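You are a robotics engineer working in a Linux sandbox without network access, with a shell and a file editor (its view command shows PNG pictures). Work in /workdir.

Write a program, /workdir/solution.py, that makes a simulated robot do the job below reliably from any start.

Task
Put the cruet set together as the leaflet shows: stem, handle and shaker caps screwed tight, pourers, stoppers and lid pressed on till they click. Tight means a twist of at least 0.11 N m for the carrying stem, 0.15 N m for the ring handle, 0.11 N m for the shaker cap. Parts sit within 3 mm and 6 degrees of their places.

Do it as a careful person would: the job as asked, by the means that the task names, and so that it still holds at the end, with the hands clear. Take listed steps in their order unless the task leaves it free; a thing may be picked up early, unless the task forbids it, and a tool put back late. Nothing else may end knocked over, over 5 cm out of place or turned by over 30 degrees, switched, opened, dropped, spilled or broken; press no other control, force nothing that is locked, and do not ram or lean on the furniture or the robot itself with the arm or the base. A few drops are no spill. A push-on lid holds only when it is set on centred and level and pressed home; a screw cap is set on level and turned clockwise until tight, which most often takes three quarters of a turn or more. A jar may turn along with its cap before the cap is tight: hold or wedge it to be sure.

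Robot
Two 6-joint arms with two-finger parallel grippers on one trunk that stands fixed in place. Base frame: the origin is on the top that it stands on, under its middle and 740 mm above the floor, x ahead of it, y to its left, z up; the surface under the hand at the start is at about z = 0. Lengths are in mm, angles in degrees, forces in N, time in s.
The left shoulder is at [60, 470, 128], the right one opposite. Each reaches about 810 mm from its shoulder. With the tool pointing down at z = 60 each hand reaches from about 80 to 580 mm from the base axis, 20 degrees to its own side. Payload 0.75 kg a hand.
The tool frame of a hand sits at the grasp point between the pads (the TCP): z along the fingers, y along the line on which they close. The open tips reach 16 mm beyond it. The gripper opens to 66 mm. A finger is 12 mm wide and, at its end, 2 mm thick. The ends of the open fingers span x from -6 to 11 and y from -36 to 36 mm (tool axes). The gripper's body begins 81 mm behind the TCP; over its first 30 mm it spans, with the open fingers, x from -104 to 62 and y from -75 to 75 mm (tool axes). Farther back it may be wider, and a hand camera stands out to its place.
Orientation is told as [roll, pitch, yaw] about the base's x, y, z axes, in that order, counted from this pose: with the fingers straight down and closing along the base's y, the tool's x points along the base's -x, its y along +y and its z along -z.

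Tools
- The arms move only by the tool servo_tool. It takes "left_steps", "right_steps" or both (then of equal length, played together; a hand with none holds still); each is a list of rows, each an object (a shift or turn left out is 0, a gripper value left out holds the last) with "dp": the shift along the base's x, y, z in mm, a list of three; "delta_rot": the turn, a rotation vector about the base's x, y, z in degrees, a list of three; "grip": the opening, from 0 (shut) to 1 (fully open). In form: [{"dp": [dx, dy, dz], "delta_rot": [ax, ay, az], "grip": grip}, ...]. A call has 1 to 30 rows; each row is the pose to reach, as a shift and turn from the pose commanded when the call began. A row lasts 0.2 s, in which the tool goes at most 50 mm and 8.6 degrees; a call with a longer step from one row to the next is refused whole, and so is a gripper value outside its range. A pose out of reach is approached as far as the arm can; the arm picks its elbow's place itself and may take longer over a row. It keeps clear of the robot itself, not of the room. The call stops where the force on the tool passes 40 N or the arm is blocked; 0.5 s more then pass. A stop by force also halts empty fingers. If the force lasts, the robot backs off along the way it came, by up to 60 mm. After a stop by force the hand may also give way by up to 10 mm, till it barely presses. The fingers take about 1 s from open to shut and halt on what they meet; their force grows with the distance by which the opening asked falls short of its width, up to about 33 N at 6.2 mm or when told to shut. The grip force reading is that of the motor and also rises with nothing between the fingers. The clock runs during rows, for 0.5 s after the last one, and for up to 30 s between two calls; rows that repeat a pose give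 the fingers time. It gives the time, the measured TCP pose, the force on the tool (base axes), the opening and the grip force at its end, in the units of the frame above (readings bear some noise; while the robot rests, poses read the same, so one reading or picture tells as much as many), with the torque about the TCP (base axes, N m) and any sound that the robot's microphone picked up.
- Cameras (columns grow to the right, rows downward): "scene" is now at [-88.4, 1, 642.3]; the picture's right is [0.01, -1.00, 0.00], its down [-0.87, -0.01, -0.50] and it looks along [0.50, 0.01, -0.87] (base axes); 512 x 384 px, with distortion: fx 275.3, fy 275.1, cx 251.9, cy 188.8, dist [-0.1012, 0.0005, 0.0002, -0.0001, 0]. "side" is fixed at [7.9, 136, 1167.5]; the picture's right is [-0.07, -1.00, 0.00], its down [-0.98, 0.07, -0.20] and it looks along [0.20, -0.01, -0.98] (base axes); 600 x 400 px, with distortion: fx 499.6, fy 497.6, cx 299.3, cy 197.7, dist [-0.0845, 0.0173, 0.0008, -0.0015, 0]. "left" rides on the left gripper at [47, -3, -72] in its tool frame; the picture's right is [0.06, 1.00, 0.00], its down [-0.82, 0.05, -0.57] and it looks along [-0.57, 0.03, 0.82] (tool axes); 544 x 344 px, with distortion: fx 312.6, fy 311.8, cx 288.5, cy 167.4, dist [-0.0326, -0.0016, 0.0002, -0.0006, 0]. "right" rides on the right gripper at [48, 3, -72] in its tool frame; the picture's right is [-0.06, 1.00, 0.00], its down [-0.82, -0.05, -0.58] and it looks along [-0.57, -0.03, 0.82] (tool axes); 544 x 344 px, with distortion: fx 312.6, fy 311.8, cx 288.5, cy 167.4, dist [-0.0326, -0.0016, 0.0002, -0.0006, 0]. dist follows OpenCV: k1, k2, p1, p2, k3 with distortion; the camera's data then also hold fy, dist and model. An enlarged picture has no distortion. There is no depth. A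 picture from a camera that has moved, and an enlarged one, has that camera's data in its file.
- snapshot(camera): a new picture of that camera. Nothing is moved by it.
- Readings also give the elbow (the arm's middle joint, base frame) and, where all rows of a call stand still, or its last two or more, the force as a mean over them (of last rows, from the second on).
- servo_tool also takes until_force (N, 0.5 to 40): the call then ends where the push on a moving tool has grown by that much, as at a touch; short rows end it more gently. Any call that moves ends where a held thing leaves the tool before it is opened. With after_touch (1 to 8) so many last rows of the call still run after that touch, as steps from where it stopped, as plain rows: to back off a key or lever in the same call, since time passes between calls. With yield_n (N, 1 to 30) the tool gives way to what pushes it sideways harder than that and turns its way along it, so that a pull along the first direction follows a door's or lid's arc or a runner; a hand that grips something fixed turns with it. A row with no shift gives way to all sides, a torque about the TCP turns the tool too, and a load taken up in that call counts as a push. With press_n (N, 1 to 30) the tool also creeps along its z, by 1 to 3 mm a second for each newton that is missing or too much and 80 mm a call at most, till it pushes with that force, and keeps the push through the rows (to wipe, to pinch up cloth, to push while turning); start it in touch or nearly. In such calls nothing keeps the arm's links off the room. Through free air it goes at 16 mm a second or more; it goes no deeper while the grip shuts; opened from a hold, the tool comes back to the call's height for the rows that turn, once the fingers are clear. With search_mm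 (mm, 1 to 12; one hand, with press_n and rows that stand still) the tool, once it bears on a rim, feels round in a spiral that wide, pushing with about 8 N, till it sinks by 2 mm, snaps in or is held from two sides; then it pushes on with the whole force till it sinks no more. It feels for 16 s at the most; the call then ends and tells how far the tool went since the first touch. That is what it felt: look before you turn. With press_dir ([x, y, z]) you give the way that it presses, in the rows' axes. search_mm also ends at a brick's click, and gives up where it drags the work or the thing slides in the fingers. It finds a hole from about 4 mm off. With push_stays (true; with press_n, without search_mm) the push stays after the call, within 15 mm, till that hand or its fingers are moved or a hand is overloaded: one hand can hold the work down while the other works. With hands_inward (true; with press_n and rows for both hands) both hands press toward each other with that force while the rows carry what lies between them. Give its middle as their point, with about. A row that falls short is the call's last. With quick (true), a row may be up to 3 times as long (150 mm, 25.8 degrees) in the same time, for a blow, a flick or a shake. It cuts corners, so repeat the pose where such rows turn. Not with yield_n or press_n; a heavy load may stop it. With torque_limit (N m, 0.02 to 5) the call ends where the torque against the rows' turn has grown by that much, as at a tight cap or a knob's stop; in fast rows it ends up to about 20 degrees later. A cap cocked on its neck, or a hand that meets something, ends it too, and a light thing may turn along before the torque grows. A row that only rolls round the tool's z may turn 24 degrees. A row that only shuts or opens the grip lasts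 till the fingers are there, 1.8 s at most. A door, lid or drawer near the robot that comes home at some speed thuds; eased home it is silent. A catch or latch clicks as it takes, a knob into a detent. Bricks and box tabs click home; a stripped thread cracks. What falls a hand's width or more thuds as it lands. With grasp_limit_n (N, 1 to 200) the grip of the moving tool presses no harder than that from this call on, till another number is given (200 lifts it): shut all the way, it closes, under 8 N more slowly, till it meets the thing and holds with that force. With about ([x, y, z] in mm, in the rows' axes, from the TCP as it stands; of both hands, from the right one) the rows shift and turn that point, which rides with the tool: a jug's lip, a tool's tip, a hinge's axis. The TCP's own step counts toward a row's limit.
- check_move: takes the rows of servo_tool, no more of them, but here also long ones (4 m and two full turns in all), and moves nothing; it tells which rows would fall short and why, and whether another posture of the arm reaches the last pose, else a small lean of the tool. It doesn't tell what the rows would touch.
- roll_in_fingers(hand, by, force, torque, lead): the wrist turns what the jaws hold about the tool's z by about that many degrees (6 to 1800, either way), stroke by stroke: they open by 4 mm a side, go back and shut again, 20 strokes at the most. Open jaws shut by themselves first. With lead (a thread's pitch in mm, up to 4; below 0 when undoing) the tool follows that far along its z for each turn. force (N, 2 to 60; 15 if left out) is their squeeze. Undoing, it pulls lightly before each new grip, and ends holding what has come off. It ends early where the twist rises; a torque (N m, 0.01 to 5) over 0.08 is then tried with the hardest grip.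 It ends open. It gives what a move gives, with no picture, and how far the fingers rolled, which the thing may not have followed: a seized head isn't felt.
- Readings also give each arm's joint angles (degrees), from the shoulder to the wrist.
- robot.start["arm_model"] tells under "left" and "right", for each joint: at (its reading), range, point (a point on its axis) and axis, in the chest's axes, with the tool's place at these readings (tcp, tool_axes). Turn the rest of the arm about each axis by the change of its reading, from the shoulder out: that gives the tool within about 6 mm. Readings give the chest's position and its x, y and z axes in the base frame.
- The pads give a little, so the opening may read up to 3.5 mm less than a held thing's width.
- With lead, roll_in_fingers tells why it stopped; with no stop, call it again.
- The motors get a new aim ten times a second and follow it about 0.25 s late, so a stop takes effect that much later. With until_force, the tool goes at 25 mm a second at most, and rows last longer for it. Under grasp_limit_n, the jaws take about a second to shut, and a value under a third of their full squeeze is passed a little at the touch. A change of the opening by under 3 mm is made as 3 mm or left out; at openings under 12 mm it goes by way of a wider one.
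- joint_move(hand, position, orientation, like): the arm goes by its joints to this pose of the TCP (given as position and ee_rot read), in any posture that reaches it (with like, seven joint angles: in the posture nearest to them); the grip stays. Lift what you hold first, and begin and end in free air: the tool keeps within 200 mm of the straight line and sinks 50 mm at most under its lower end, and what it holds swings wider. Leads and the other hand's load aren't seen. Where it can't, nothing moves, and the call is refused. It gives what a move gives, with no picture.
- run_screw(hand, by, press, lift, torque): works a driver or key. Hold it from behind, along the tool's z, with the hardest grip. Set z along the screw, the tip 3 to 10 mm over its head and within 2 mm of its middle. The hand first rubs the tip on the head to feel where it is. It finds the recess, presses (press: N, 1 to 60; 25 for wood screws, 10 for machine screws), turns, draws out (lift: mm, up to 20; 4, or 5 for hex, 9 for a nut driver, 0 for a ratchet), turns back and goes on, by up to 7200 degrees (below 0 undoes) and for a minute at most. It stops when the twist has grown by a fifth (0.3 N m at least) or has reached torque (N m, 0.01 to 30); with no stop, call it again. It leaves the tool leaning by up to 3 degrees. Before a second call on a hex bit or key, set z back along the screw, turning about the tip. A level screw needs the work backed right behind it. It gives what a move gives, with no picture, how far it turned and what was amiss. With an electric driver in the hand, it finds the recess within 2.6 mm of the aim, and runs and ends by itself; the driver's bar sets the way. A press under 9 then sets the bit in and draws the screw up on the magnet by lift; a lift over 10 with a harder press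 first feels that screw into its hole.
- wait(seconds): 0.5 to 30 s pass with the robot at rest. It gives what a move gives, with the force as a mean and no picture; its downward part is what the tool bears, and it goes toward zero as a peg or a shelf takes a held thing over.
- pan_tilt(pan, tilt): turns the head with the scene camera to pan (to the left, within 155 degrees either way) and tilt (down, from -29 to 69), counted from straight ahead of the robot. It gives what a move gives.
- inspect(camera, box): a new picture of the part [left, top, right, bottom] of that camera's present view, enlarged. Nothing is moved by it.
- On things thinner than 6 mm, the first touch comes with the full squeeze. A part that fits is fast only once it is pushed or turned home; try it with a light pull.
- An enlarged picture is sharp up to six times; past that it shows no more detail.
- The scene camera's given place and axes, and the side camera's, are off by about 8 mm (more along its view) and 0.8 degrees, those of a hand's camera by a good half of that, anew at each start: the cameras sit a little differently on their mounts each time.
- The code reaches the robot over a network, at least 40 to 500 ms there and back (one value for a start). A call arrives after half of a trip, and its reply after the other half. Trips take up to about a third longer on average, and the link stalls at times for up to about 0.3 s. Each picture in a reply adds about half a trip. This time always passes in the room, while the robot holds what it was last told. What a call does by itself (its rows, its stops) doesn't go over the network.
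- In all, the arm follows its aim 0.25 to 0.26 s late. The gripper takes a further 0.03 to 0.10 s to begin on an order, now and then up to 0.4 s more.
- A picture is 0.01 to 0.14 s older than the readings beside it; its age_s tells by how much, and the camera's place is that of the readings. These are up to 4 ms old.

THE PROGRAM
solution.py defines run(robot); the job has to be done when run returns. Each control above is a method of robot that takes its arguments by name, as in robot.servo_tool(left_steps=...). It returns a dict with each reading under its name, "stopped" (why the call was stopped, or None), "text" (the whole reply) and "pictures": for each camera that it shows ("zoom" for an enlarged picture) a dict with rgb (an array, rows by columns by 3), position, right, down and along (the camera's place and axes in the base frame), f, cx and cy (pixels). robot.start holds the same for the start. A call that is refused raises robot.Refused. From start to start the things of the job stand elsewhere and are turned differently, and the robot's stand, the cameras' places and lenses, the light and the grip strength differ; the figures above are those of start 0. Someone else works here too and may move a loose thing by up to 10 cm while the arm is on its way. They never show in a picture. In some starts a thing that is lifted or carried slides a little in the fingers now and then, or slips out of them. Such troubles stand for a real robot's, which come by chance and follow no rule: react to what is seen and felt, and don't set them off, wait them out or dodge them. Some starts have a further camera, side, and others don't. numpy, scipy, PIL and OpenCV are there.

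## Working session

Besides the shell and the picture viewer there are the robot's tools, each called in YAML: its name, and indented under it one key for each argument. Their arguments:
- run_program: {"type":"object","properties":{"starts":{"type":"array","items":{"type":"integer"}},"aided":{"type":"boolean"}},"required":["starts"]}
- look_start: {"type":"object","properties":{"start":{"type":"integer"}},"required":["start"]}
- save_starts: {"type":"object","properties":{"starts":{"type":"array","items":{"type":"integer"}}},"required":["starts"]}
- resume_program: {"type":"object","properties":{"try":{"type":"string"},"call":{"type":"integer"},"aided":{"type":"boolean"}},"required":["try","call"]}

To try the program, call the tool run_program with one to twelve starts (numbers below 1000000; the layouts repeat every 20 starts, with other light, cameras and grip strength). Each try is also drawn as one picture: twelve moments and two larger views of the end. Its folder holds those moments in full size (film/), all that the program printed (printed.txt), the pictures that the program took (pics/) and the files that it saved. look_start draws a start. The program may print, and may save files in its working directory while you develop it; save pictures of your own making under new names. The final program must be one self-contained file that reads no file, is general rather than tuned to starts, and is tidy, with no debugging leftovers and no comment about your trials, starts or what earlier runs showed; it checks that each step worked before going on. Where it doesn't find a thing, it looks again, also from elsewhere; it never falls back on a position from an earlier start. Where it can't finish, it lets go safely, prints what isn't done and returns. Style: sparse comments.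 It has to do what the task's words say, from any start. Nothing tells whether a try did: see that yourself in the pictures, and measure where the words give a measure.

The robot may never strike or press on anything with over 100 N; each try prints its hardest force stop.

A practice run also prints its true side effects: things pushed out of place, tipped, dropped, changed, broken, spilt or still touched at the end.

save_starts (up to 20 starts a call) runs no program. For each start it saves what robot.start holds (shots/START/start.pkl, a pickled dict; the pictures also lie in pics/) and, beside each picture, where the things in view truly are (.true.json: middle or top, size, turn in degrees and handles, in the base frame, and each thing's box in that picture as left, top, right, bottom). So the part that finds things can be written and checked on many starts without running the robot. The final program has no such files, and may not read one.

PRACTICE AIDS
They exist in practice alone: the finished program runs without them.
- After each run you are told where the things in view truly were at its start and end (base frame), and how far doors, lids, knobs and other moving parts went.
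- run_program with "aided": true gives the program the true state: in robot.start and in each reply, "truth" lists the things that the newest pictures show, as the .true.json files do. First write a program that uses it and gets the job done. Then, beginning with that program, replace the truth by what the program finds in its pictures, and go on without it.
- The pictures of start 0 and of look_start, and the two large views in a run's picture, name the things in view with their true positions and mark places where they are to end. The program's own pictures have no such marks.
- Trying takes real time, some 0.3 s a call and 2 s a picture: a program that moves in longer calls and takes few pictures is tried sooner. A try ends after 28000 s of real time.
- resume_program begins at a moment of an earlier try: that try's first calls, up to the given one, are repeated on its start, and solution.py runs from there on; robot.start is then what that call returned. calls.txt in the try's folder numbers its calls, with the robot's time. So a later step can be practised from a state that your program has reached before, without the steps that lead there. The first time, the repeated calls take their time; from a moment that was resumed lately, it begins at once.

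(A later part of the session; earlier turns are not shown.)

```bash
cd /workdir && ls -la . src exp tmp runs
```

```text
.:
total 60
drwxr-xr-x  9 agent agent 4096 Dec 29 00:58 .
drwxr-xr-x 22 root  root  4096 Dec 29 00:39 ..
-rw-r--r--  1 agent agent 1269 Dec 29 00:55 dev.py
-rw-r--r--  1 agent agent 2564 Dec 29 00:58 dimfit.py
drwxr-xr-x  2 agent agent 4096 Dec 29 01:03 exp
-rw-r--r--  1 agent agent  945 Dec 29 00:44 mont.py
drwxr-xr-x  2 agent agent 4096 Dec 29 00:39 pics
drwxr-xr-x 10 agent agent 4096 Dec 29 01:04 runs
drwxr-xr-x 22 agent agent 4096 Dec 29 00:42 shots
-rw-r--r--  1 agent agent 6417 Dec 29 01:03 solution.py
drwxr-xr-x  2 agent agent 4096 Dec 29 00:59 src
drwxr-xr-x  3 agent agent 4096 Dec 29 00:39 start0
drwxr-xr-x  2 agent agent 4096 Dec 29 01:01 tmp

exp:
total 24
drwxr-xr-x 2 agent agent 4096 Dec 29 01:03 .
drwxr-xr-x 9 agent agent 4096 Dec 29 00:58 ..
-rw-r--r-- 1 agent agent 1946 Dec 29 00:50 base0.py
-rw-r--r-- 1 agent agent 1176 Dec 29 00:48 e1.py
-rw-r--r-- 1 agent agent 1854 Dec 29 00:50 e2.py
-rw-r--r-- 1 agent agent 1131 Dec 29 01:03 e3.py

runs:
total 40
drwxr-xr-x 10 agent agent 4096 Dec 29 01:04 .
drwxr-xr-x  9 agent agent 4096 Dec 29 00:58 ..
drwxr-xr-x  4 agent agent 4096 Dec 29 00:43 002_start0
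drwxr-xr-x  4 agent agent 4096 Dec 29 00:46 003_start0
drwxr-xr-x  4 agent agent 4096 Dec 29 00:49 004_start0
drwxr-xr-x  4 agent agent 4096 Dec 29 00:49 004_start1
drwxr-xr-x  4 agent agent 4096 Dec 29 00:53 005_start0
drwxr-xr-x  4 agent agent 4096 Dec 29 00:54 005_start1
drwxr-xr-x  4 agent agent 4096 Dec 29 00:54 005_start2
drwxr-xr-x  4 agent agent 4096 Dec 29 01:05 006_start0

src:
total 32
drwxr-xr-x 2 agent agent  4096 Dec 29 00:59 .
drwxr-xr-x 9 agent agent  4096 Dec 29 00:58 ..
-rw-r--r-- 1 agent agent 13034 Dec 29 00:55 fit.py
-rw-r--r-- 1 agent agent  3340 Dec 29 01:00 kin.py
-rw-r--r-- 1 agent agent  1227 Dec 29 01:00 model.py

tmp:
total 29156
drwxr-xr-x 2 agent agent     4096 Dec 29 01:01 .
drwxr-xr-x 9 agent agent     4096 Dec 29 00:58 ..
-rw-r--r-- 1 agent agent  2309878 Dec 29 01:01 a.png
-rw-r--r-- 1 agent agent   869968 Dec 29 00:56 b.png
-rw-r--r-- 1 agent agent  2666119 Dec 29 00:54 c.png
-rw-r--r-- 1 agent agent     1110 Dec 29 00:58 f1.py
-rw-r--r-- 1 agent agent     2088 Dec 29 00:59 f2.py
-rw-r--r-- 1 agent agent     1282 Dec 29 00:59 f3.py
-rw-r--r-- 1 agent agent     1428 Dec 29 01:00 f4.py
-rw-r--r-- 1 agent agent     1571 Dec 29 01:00 f5.py
-rw-r--r-- 1 agent agent      948 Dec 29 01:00 f6.py
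-rw-r--r-- 1 agent agent     3004 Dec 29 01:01 f7.py
-rw-r--r-- 1 agent agent    70706 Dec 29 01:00 he.pkl
-rw-r--r-- 1 agent agent 23892652 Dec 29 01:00 parts.pkl
```

```bash
cd /workdir && cat src/kin.py src/fit.py src/model.py
```

```text
import time

import cv2
import numpy as np
from scipy import ndimage, optimize
from scipy.spatial.transform import Rotation

X, Y, Z = np.eye(3)
DOWN = np.diag([-1.0, 1.0, -1.0])
SIDE = {'left': 1.0, 'right': -1.0}
UPPER, FORE, WRIST, ELBOW_SET = 305.94, 300.0, 199.7, 11.31
LIMITS = np.array([[-175, 175], [-104, 70], [2, 178], [-175, 175], [-105, 126], [-175, 175.0]])


def unit(v):
    return np.asarray(v, float) / np.linalg.norm(v)


def turn(vec):
    """Rotation matrix of a rotation vector in degrees."""
    return cv2.Rodrigues(np.radians(np.asarray(vec, float)))[0]


def turn_of(R):
    return Rotation.from_matrix(R[:3, :3]).as_rotvec(degrees=True)


def frame(p=(0, 0, 0), R=np.eye(3)):
    T = np.eye(4)
    T[:3, :3], T[:3, 3] = R, p
    return T


def inv(T):
    return frame(-T[:3, :3].T @ T[:3, 3], T[:3, :3].T)


def apply(T, pts):
    return np.asarray(pts, float) @ T[:3, :3].T + T[:3, 3]


def wrap(a, period=360.0):
    return (a + period / 2) % period - period / 2


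def angle(a, b):
    return float(np.degrees(np.arctan2(np.linalg.norm(np.cross(a, b)), np.dot(a, b))))


def shifted(T, d):
    return frame(T[:3, 3] + d, T[:3, :3])


def shoulder(hand):
    return np.array([60.0, 470.0 * SIDE[hand], 128.0])


def links(hand, q):
    """Elbow, wrist and tool frame for the six joint angles."""
    s = SIDE[hand]
    R = turn(-s * q[0] * Z)
    elbow = shoulder(hand) + R @ turn((q[1] + ELBOW_SET) * Y) @ (UPPER * Z)
    R = R @ turn((q[1] + q[2] - 90) * Y)
    wrist = elbow + FORE * R[:, 0]
    R = R @ turn(-s * q[3] * X) @ turn(q[4] * Y) @ turn(-s * q[5] * X)
    return elbow, wrist, frame(wrist + WRIST * R[:, 0], np.column_stack([-R[:, 2], R[:, 1], R[:, 0]]))


def fk(hand, q):
    return links(hand, q)[2]


def ik(hand, T, near):
    """Joint angles for a tool frame, with the wrist posture nearest to the given one."""
    s = SIDE[hand]
    w = T[:3, 3] - WRIST * T[:3, 2] - shoulder(hand)
    r, d = np.hypot(w[0], w[1]), np.clip(np.linalg.norm(w), 20, UPPER + FORE - 0.01)
    q0 = -s * np.degrees(np.arctan2(w[1], w[0]))
    lean = np.degrees(np.arctan2(r, w[2]) - np.arccos((UPPER ** 2 + d * d - FORE ** 2) / (2 * UPPER * d)))
    bend = 180 - np.degrees(np.arccos((UPPER ** 2 + FORE ** 2 - d * d) / (2 * UPPER * FORE)))
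    q1 = lean - ELBOW_SET
    q2 = lean + bend - q1
    M = (turn(-s * q0 * Z) @ turn((q1 + q2 - 90) * Y)).T @ np.column_stack([T[:3, 2], T[:3, 1], -T[:3, 0]])
    q4 = np.degrees(np.arccos(np.clip(M[0, 0], -1, 1)))
    q3 = -s * np.degrees(np.arctan2(M[1, 0], -M[2, 0]))
    q5 = -s * np.degrees(np.arctan2(M[0, 1], M[0, 2]))
    both = [np.array([q0, q1, q2, q3, q4, q5]), np.array([q0, q1, q2, wrap(q3 + 180), -q4, wrap(q5 + 180)])]
    return min(both, key=lambda q: abs(q[3] - near[3]))


def jacobian(hand, q):
    """Tool shift (mm) and turn (degrees) per degree of each joint."""
    T = fk(hand, q)
    cols = []
    for dq in np.eye(6) * 0.01:
        U = fk(hand, q + dq)
        cols.append(np.r_[U[:3, 3] - T[:3, 3], turn_of(U[:3, :3] @ T[:3, :3].T)] * 100)
    return np.array(cols).T


def read_pose(reply, hand):
    R = Rotation.from_euler('xyz', reply[hand + '_ee_rot'], degrees=True).as_matrix()
    return frame(reply[hand + '_position'], R @ DOWN)


def read_joints(reply, hand):
    return np.delete(np.array(reply[hand + '_joint angles'], float), 2)


# ---------------------------------------------------------------- shapes

class Lathe:
    """Solid of revolution; the outline runs from the bottom up as (radius, height, crisp edge)."""

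    def __init__(self, outline, rings=(), at=(0.0, 0.0)):
        self.r, self.z, self.crisp = np.array(outline, float).T
        self.rings, self.at = rings, np.array([*at, 0.0])
        self.rising = self.z + 1e-6 * np.arange(len(self.z))

    def inside(self, p, margin):
        p = p - self.at
        z = p[..., 2]
        return ((z > self.z[0] - margin) & (z < self.z[-1] + margin)
                & (np.hypot(p[..., 0], p[..., 1]) < np.interp(z, self.rising, self.r) + margin))

    def contour(self, eye, step):
        eye = eye - self.at
        r, z = np.r_[0, self.r, 0], np.r_[self.z[0], self.z, self.z[-1]]
        dr, dz = np.diff(r), np.diff(z)
        rho, bearing = max(np.hypot(eye[0], eye[1]), 1e-6), np.arctan2(eye[1], eye[0])
        out = [circle(rr, zz, step) for rr, zz in self.rings]
        for i in range(1, len(r) - 1):
            P, D = circle(r[i], z[i], step)
            toward = (P[:, :2] @ eye[:2]) / r[i] - r[i]
            below, above = (dz[k] * toward - dr[k] * (eye[2] - z[i]) > 0 for k in (i - 1, i))
            keep = (below | above) if self.crisp[i - 1] else (below ^ above)
            out.append((P[keep], D[keep]))
            c = (r[i] - dr[i] / dz[i] * (z[i] - eye[2])) / rho if dz[i] > 1e-6 else 2
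            if abs(c) < 1:
                for a in bearing + np.array([-1, 1]) * np.arccos(c):
                    u = np.array([np.cos(a), np.sin(a), 0])
                    out.append(line(u * r[i] + Z * z[i], u * r[i + 1] + Z * z[i + 1], step))
        P, D = join(out)
        return P + self.at, D


class Slab:
    """Upright box with rounded corners."""

    def __init__(self, half_x, half_y, corner, low, high, lines=()):
        self.half, self.corner, self.low, self.high = np.array([half_x, half_y]), corner, low, high
        self.lines = lines

    def inside(self, p, margin):
        over = np.maximum(np.abs(p[..., :2]) - (self.half - self.corner), 0)
        return ((p[..., 2] > self.low - margin) & (p[..., 2] < self.high + margin)
                & (np.hypot(over[..., 0], over[..., 1]) < self.corner + margin))

    def contour(self, eye, step):
        out = [make(step) for make in self.lines]
        for z in (self.low, self.high):
            P, D = rectangle(*self.half, z, step, trim=self.corner)
            seen = (np.cross(D, Z) * (eye - P)).sum(1) > 0
            keep = seen | ((eye[2] > z) == (z == self.high))
            out.append((P[keep], D[keep]))
        posts = np.array([[1, 1], [-1, 1], [-1, -1], [1, -1]]) * (self.half - self.corner)
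        ahead = unit(-eye[:2])
        across = np.array([-ahead[1], ahead[0]])
        if np.any(np.abs(eye[:2]) > self.half):
            for s in (-1, 1):
                rel = posts - eye[:2]
                k = np.argmax(np.arctan2(s * rel @ across, rel @ ahead))
                c = posts[k] + s * self.corner * unit([-rel[k, 1], rel[k, 0]])
                out.append(line(np.r_[c, self.low + 1], np.r_[c, self.high - 1], step))
        return join(out)


class Hoop:
    """Torus that stands in the x-z plane."""

    def __init__(self, radius, tube, height):
        self.radius, self.tube, self.height = radius, tube, height

    def inside(self, p, margin):
        return np.hypot(np.hypot(p[..., 0], p[..., 2] - self.height) - self.radius, p[..., 1]) < self.tube + margin

    def contour(self, eye, step):
        C, D = (v[:, [0, 2, 1]] for v in circle(self.radius, 0, step))
        C = C + Z * self.height
        n = np.cross(D, C - eye)
        size = np.linalg.norm(n, axis=1)
        keep = size > 0.35 * np.linalg.norm(C - eye, axis=1)
        n = (self.tube * n / size[:, None])[keep]
        return np.r_[C[keep] + n, C[keep] - n], np.r_[D[keep], D[keep]]


def circle(r, z, step, at=(0.0, 0.0)):
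    a = np.linspace(0, 2 * np.pi, max(8, int(2 * np.pi * r / step)), endpoint=False)
    c, s = np.cos(a), np.sin(a)
    return np.column_stack([at[0] + r * c, at[1] + r * s, z + 0 * a]), np.column_stack([-s, c, 0 * a])


def line(a, b, step):
    n = max(1, int(round(np.linalg.norm(b - a) / step)))
    return a + np.outer((np.arange(n) + 0.5) / n, b - a), np.tile(unit(b - a), (n, 1))


def rectangle(hx, hy, z, step, at=(0.0, 0.0), trim=1.5):
    c = np.array([[hx, hy, z], [-hx, hy, z], [-hx, -hy, z], [hx, -hy, z]]) + [*at, 0]
    return join([line(a + trim * unit(b - a), b - trim * unit(b - a), step) for a, b in zip(c, np.roll(c, -1, 0))])


def join(pieces):
    return np.concatenate([p for p, _ in pieces]), np.concatenate([d for _, d in pieces])


MARCH = np.array([1, 2, 3.5, 5, 7, 10, 13, 17, 21, 26, 32, 39, 47, 56, 66, 78, 92, 108, 126])


def hidden(shapes, P, eye, margin):
    rays = eye - P
    rays /= np.linalg.norm(rays, axis=1)[:, None]
    pts = P[:, None] + MARCH[None, :, None] * rays[:, None]
    return np.any([s.inside(pts, margin).any(1) for s in shapes], axis=0)


def outline(shapes, eye, step):
    """Edge points and their directions, as seen from an eye in the thing's own frame."""
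    P, D = join([s.contour(eye, step) for s in shapes])
    keep = ~hidden(shapes, P, eye, -0.25)
    return P[keep], D[keep]


# ---------------------------------------------------------------- pictures and edge fitting

class View:
    """An undistorted picture with its camera frame and a mask of what the fingers cover."""

    def __init__(self, picture, camera):
        self.rgb = picture['rgb']
        self.f, self.centre = picture['f'], np.array([picture['cx'], picture['cy']]) - 0.5
        self.size = np.array(self.rgb.shape[1::-1])
        self.camera = camera
        self.smooth = cv2.GaussianBlur(self.rgb.astype(np.float32), (0, 0), 0.8)
        self.covered = np.zeros(self.rgb.shape[:2], np.uint8)

    def pixel(self, pts):
        """Pixels of points given in the camera's frame."""
        return self.f * pts[..., :2] / np.maximum(pts[..., 2:], 1.0) + self.centre

    def project(self, pts):
        return self.pixel(apply(inv(self.camera), pts))

    def ray(self, uv):
        return self.camera[:3, :3] @ np.r_[(np.asarray(uv) - self.centre) / self.f, 1]

    def on_level(self, uv, z):
        d = self.ray(uv)
        return self.camera[:3, 3] + d * (z - self.camera[2, 3]) / d[2]

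    def clear(self, uv, border=3):
        ok = np.all((uv > border) & (uv < self.size - 1 - border), axis=-1)
        i = np.clip(uv, 0, self.size - 1).astype(int)
        return ok & (self.covered[i[..., 1], i[..., 0]] == 0)

    def sample(self, uv, image=None):
        image = self.smooth if image is None else image
        flat = uv.reshape(-1, uv.shape[-2], 2).astype(np.float32)
        out = cv2.remap(image, flat, None, cv2.INTER_LINEAR, borderMode=cv2.BORDER_REPLICATE)
        return out.reshape(uv.shape[:-1] + image.shape[2:])

    def edges(self, shapes, T, others=(), spacing=5.0):
        """Visible edge points of a thing at pose T: own coordinates, pixels and picture normals."""
        M = inv(self.camera) @ T
        P, D = outline(shapes, inv(M)[:3, 3], max(0.5, spacing * max(M[2, 3], 60) / self.f))
        uv = self.pixel(apply(M, P))
        along = self.pixel(apply(M, P + 0.2 * D)) - uv
        size = np.linalg.norm(along, axis=1)
        keep = self.clear(uv) & (size > 0.03 * self.f / max(M[2, 3], 60)) & (apply(M, P)[:, 2] > 20)
        for other, U in others:
            if keep.any():
                back = inv(U)
                keep[keep] = ~hidden(other, apply(back @ T, P[keep]), apply(back, self.camera[:3, 3]), 1.2)
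        along = along[keep] / size[keep, None]
        return P[keep], uv[keep], np.column_stack([-along[:, 1], along[:, 0]])

    def profiles(self, uv, normal, reach):
        """Edge strength along each normal, from -reach to reach pixels."""
        steps = np.arange(-reach - 1, reach + 2.0)
        along = np.column_stack([normal[:, 1], -normal[:, 0]])
        line_pts = uv[:, None] + steps[None, :, None] * normal[:, None]
        colour = sum(self.sample(line_pts + k * along[:, None]) for k in (-1.5, 0, 1.5)) / 3
        strength = np.linalg.norm(colour[:, 2:] - colour[:, :-2], axis=2) / 2
        return strength * self.clear(line_pts[:, 1:-1], 1)

    def match(self, uv, normal, reach):
        """Offset of the likeliest edge along each normal, and how far it can be trusted."""
        g = self.profiles(uv, normal, reach + 1)
        mid = g[:, 1:-1]
        offsets = np.arange(-reach, reach + 1.0)
        peak = (mid >= g[:, :-2]) & (mid > g[:, 2:])
        merit = peak * mid / (mid + 10) * np.exp(-0.5 * (offsets / (0.6 * reach)) ** 2)
        k, rows = merit.argmax(1), np.arange(len(g))
        a, b, c = g[rows, k], g[rows, k + 1], g[rows, k + 2]
        fine = 0.5 * (a - c) / np.minimum(a - 2 * b + c, -1e-6)
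        return offsets[k] + np.clip(fine, -0.5, 0.5), (merit[rows, k] > 0) * b * b / (b * b + 25)

    def best_shift(self, uv, normal, reach):
        """The shift in the picture that puts the most edge under the given edge points."""
        stride = max(1.0, reach / 22)
        blur = cv2.GaussianBlur(self.smooth, (0, 0), 0.6 * stride)
        gx, gy = (cv2.Sobel(blur, cv2.CV_32F, *d) / 8 * stride ** 0.5 for d in ((1, 0), (0, 1)))
        free = (self.covered == 0).astype(np.float32)
        tensor = np.dstack([(gx * gx).sum(2), 2 * (gx * gy).sum(2), (gy * gy).sum(2)]) * free[..., None]
        every = max(1, len(uv) // 160)
        uv, normal = uv[::every], normal[::every]
        grid = np.arange(-reach, reach + 0.1, stride)
        shifts = np.stack(np.meshgrid(grid, grid), -1).reshape(-1, 2)
        t = self.sample(uv[None] + shifts[:, None], tensor)
        across = (t * np.column_stack([normal[:, 0] ** 2, normal[:, 0] * normal[:, 1], normal[:, 1] ** 2])).sum(2)
        total = t[..., 0] + t[..., 2]
        score = (np.maximum(across, 0) ** 2 / (total + 1e-3) / (total + 16)).mean(1)
        return shifts[np.argmax(score - 0.04 * (shifts ** 2).sum(1) / reach ** 2)]


class Fit:
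    """A fitted pose, with the share of edge points that were found and their number."""

    def __init__(self, pose, share, count, information=None):
        self.pose, self.share, self.count, self.information = pose, share, count, information


def step_pose(T, x):
    return frame(T[:3, 3] + x[:3], turn(x[3:]) @ T[:3, :3])


def pose_gap(T, U):
    return np.r_[T[:3, 3] - U[:3, 3], turn_of(T[:3, :3] @ U[:3, :3].T)]


def belief(shift, tilt, spin=None, axes=np.eye(3)):
    """Information matrix of a pose known to so many mm and degrees along the given axes."""
    sigma = np.r_[np.broadcast_to(shift, 3), np.broadcast_to(tilt, 2), tilt if spin is None else spin]
    A = np.kron(np.eye(2), axes)
    return A @ np.diag(1.0 / sigma ** 2) @ A.T


def pixel_rates(view, T, P):
    """Pixels per mm of shift and per degree of turn of a thing, for each of its points."""
    arm = P @ T[:3, :3].T
    c = apply(inv(view.camera), arm + T[:3, 3])
    d = np.zeros((len(P), 2, 3))
    d[:, 0, 0] = d[:, 1, 1] = view.f / c[:, 2]
    d[:, :, 2] = -view.f * c[:, :2] / c[:, 2:] ** 2
    d = d @ view.camera[:3, :3].T
    return np.concatenate([d, np.radians(np.cross(arm[:, None], d))], axis=2)


def refine(views, shapes, guess, prior, others=(), search=0.0, start=None):
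    """Fits a thing's pose to the edges in the views; search is how many mm the guess may be off."""
    T = guess if start is None else start
    main = views[0]
    if search:
        P, uv, normal = main.edges(shapes, T, others)
        if len(P) < 12:
            return Fit(T, 0.0, 0)
        depth = apply(inv(main.camera) @ T, P)[:, 2].mean()
        shift = main.best_shift(uv, normal, max(4.0, search * main.f / depth))
        J = pixel_rates(main, T, P).mean(0)
        T = step_pose(T, np.linalg.solve(4 * J.T @ J + prior, 4 * J.T @ shift))
    share = count = 0
    H = np.zeros((6, 6))
    for reach in (12, 8, 5, 3, 3):
        found = []
        for view in views:
            P, uv, normal = view.edges(shapes, T, others)
            if len(P):
                offset, trust = view.match(uv, normal, reach)
                found.append((view, P, uv + offset[:, None] * normal, normal, trust))
        count = sum(len(f[1]) for f in found)
        if count < 12:
            return Fit(T, 0.0, count)
        trust = np.concatenate([f[4] for f in found])
        for width in (0.6 * reach, 0.35 * reach, 0.25 * reach):
            J = np.concatenate([(pixel_rates(v, T, P) * n[..., None]).sum(1) for v, P, _, n, _ in found])
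            miss = np.concatenate([((aim - v.project(apply(T, P))) * n).sum(1) for v, P, aim, n, _ in found])
            w = trust / (1 + (miss / width) ** 2) ** 2 * min(0.5, 60.0 / count)
            H = J.T @ (J * w[:, None])
            T = step_pose(T, np.linalg.solve(H + prior, J.T @ (w * miss) - prior @ pose_gap(T, guess)))
        share = float(np.mean(trust * np.exp(-0.5 * (miss / 1.2) ** 2)))
    return Fit(T, share, count, H)


# ---------------------------------------------------------------- the things

BLOCK_TOP = 32.0
SEATS = {'oil': (-63.0, 36.0), 'vinegar': (63.0, 36.0), 'stem': (0.0, 36.0),
         'salt': (-66.0, -33.0), 'pepper': (66.0, -33.0), 'pot': (0.0, -33.0)}
POCKETS = [lambda step: circle(28.3, BLOCK_TOP, step, SEATS['oil']),
           lambda step: circle(25.3, BLOCK_TOP, step, SEATS['vinegar']),
           lambda step: circle(16.7, BLOCK_TOP, step, SEATS['pot']),
           lambda step: rectangle(17.8, 17.8, BLOCK_TOP, step, SEATS['salt']),
           lambda step: rectangle(17.8, 17.8, BLOCK_TOP, step, SEATS['pepper'])]
BLOCK = [Slab(105, 75, 8, 0, BLOCK_TOP, POCKETS)]


class Fingers:
    """The edges of the fingertips that a hand's camera sees, in the tool's frame."""

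    def __init__(self, width):
        self.half = width / 2 - 0.12

    def inside(self, p, margin):
        return np.zeros(p.shape[:-1], bool)

    def contour(self, eye, step):
        path = np.array([(-14.4, 3.6, -19.6), (-1.5, 0, 16.4), (8.5, 0, 16.4), (8.5, 1.7, 16.4), (13.4, 13.8, -9.6)])
        path = path + self.half * Y
        return join([line(a * (1, s, 1), b * (1, s, 1), step) for s in (-1, 1) for a, b in zip(path, path[1:])])
```

```bash
cd /workdir && cat dev.py mont.py exp/base0.py exp/e3.py; cat tmp/f3.py
```

```text
import pickle, json, os, sys
from mont import mont
def load_src(*names):
    code=''.join(open(f'/workdir/src/{n}.py').read() for n in names)
    g={}
    exec(compile(code,'src','exec'),g)
    return g
import cv2, numpy as np
np.set_printoptions(precision=2,suppress=True,linewidth=200)
def ld(path):
    L=pickle.load(open(path,'rb'))
    for p in L:
        if 'rgb' in p: p['rgb']=cv2.imdecode(p['rgb'],1)
    return L
def camframe(p):
    T=np.eye(4); R=np.column_stack([p['right'],p['down'],p['along']]); u,_,vt=np.linalg.svd(R); T[:3,:3]=u@vt; T[:3,3]=p['position']; return T
def draw(view,items,scale=1,others=(),img=None):
    im=cv2.resize(view.rgb[...,::-1],None,fx=scale,fy=scale,interpolation=cv2.INTER_CUBIC).copy() if img is None else img
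    for shapes,T,col in items:
        P,uv,n=view.edges(shapes,T,others)
        for u in uv:
            cv2.circle(im,tuple(np.round(((u+0.5)*scale-0.5)*16).astype(int)),14,col,-1,cv2.LINE_AA,4)
    return im
def truth(s):
    T={}
    for cam in ('scene','side','left','right'):
        f=f'/workdir/shots/{s}/pics/000_{cam}.true.json'
        if os.path.exists(f):
            for t in json.load(open(f))['things']:
                if 'size' in t: T[(t['name'],str(t['centre']))]=t
    return list(T.values())
import sys, cv2, numpy as np
def mont(files, out, cols=2, scale=1.0, label=True):
    ims=[cv2.imread(f) if isinstance(f,str) else f for f in files]
    ims=[cv2.resize(i,None,fx=scale,fy=scale,interpolation=cv2.INTER_CUBIC if scale>1 else cv2.INTER_AREA) for i in ims]
    h=max(i.shape[0] for i in ims); w=max(i.shape[1] for i in ims)
    rows=(len(ims)+cols-1)//cols
    M=np.zeros((rows*h,cols*w,3),np.uint8)
    for k,i in enumerate(ims):
        r,c=divmod(k,cols)
        i=i.copy()
        if label and isinstance(files[k],str):
            p=files[k].split('/')
            t=(p[-3][-8:]+'/' if len(p)>2 else '')+p[-1][:-4]
            cv2.putText(i,t,(2,12),cv2.FONT_HERSHEY_SIMPLEX,0.4,(0,0,0),3);cv2.putText(i,t,(2,12),cv2.FONT_HERSHEY_SIMPLEX,0.4,(0,255,255),1)
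        M[r*h:r*h+i.shape[0],c*w:c*w+i.shape[1]]=i
    cv2.imwrite(out,M)
if __name__=='__main__':
    mont(sys.argv[4:],sys.argv[1],int(sys.argv[2]),float(sys.argv[3]))
import pickle
class Rig:
    def __init__(s,robot):
        s.r=robot; s.last=robot.start; s.cmd={h:read_pose(robot.start,h) for h in SIDE}; s.log=[]
        s.cam={h:inv(read_pose(robot.start,h))@s.camframe(robot.start['pictures'][h]) for h in SIDE}
    def camframe(s,p): return frame(p['position'],np.column_stack([p['right'],p['down'],p['along']]))
    def to(s,h,T,grip=None,n=None,hold=1,**kw):
        cmd=s.cmd[h]
        dp=T[:3,3]-cmd[:3,3]; dr=turn_of(T[:3,:3]@cmd[:3,:3].T)
        n=n or int(max(np.linalg.norm(dp)/35,np.linalg.norm(dr)/7))+1
        rows=[{'dp':list(dp*(i+1)/n),'delta_rot':list(dr*(i+1)/n)} for i in range(n)]
        rows+=[rows[-1]]*hold
        if grip is not None: rows=[dict(r,grip=grip) for r in rows]
        r=s.r.servo_tool(**{h+'_steps':rows[:30]},**kw)
        s.cmd[h]=T; s.last=r
        if r['stopped']: print('STOP',r['stopped'])
        return r
    def pic(s,c,box=None,tag=''):
        r=s.r.snapshot(camera=c) if box is None else s.r.inspect(camera=c,box=[float(b) for b in box])
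        p=dict(list(r['pictures'].values())[0]); p['cam']=c; p['tag']=tag; p['box']=box
        p['read']={k:v for k,v in s.last.items() if k not in('pictures','text')}
        p['rgb']=cv2.imencode('.png',p['rgb'])[1]
        s.log.append(p); return p
    def save(s): pickle.dump(s.log,open('log.pkl','wb'))
    def aim(s,h,pt,d,alpha,az):
        R=turn(az*Z)@turn(-(alpha-34.7)*Y)@DOWN
        C=frame([0,0,0],R)@s.cam[h]
        return frame(np.array(pt)-d*C[:3,2]-C[:3,3],R)
    def zoom_at(s,c,pt,size,tag):
        p=s.r.start['pictures'][c]
        C=read_pose(s.last,c)@s.cam[c] if c in SIDE else s.camframe(p)
        v=apply(inv(C),pt); H,W=p['rgb'].shape[:2]
        x=v[:2]/v[2]; r2=x@x; x=x*(1+p['dist'][0]*r2+p['dist'][1]*r2*r2)
        u=x*p['f']+[p['cx'],p['cy']]; hh=max(size*p['f']/v[2],H/6)/2; hw=hh*W/H
        return s.pic(c,[max(0,u[0]-hw),max(0,u[1]-hh),min(W,u[0]+hw),min(H,u[1]+hh)],tag)
def run(robot):
    g=Rig(robot)
    g.to('left',frame([250,420,260],DOWN)); 
    h='right'
    g.to(h,frame([250,-300,260],DOWN))
    g.to(h,frame([200,-100,250],turn(60*Z)@DOWN))
    p=np.array([210,40,250.]); eye=np.array([-88,0,642.]); n=unit(eye-(p-80*Y)); z=unit(Y-n*(n@Y))
    for nm,R in (('yz',np.column_stack([-n,np.cross(z,-n),z])),('xz',np.column_stack([np.cross(n,z),n,z]))):
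        print(nm,ik(h,frame(p,R),np.zeros(6)))
    g.to(h,frame([200,-100,300],turn(60*Z)@turn(-40*Y)@DOWN))
    for nm,R in (('yz',np.column_stack([-n,np.cross(z,-n),z])),('xz',np.column_stack([np.cross(n,z),n,z])),('yz2',np.column_stack([n,np.cross(z,n),z]))):
        r=g.to(h,frame(p,R),grip=0.6); print(r['text'][:900][-560:])
        g.zoom_at('scene',p-90*z,260,nm)
    g.to(h,frame([200,-100,300],turn(90*Z)@turn(-70*Y)@DOWN),grip=1)
    T=g.aim(h,[259,-60,32],230,35,60)
    g.to(h,T)
    q0=ik(h,T,np.zeros(6))
    for j in range(6):
        for s in (1,-1):
            d=np.zeros(6); d[j]=s*(2.5 if j<3 else 4)
            g.to(h,fk(h,q0+d),n=2); g.to(h,fk(h,q0),n=4)
            g.pic(h,[0,0,544,344],f'bl {j} {s}')
    g.save()
from dimfit import *
globals().update(load_src('kin','fit','model'))
out={}
for s in (0,1,2):
    L=ld(f'runs/005_start{s}/log.pkl')
    b=[t for t in truth(s) if t['name']=='cruet block'][0]; B=frame([*b['centre'][:2],0],turn(b['yaw']*Z))
    for h in SIDE:
        F=[p for p in L if p['tag']=='fingers' and p['cam']==h]
        C=nominal(L,h); prior=belief(6,0.5); v=View(F[1],C); sh=[Fingers(F[1]['read'][h+'_width'])]
        f=max((refine([v],sh,np.eye(4),prior,search=14,start=frame([0,0,dz])) for dz in (-6,0,6)),key=lambda f:f.share)
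        M=inv(f.pose)@C
        rec=[]
        for p in L:
            if p['tag']!='blockview' or p['cam']!=h: continue
            v=View(p,camframe(p))
            m=(cv2.GaussianBlur(p['rgb'].max(2),(0,0),1)<70).astype(np.uint8); m=cv2.morphologyEx(m,cv2.MORPH_OPEN,np.ones((15,15))); v.covered=cv2.dilate(m,np.ones((9,9)))
            prior=belief(20,3)
            g=refine([v],BLOCK,B,prior,search=30); g=refine([v],BLOCK,B,prior,start=g.pose)
            if g.share>0.72: rec.append((read_joints(p['read'],h),v.camera,g,read_pose(p['read'],h)))
        out[s,h]=(B,C,M,[(q,c,g.pose,g.information,T) for q,c,g,T in rec])
        print(s,h,'%.2f'%f.share,pose_gap(f.pose,np.eye(4)),len(rec))
pickle.dump(out,open('tmp/he.pkl','wb'))
```

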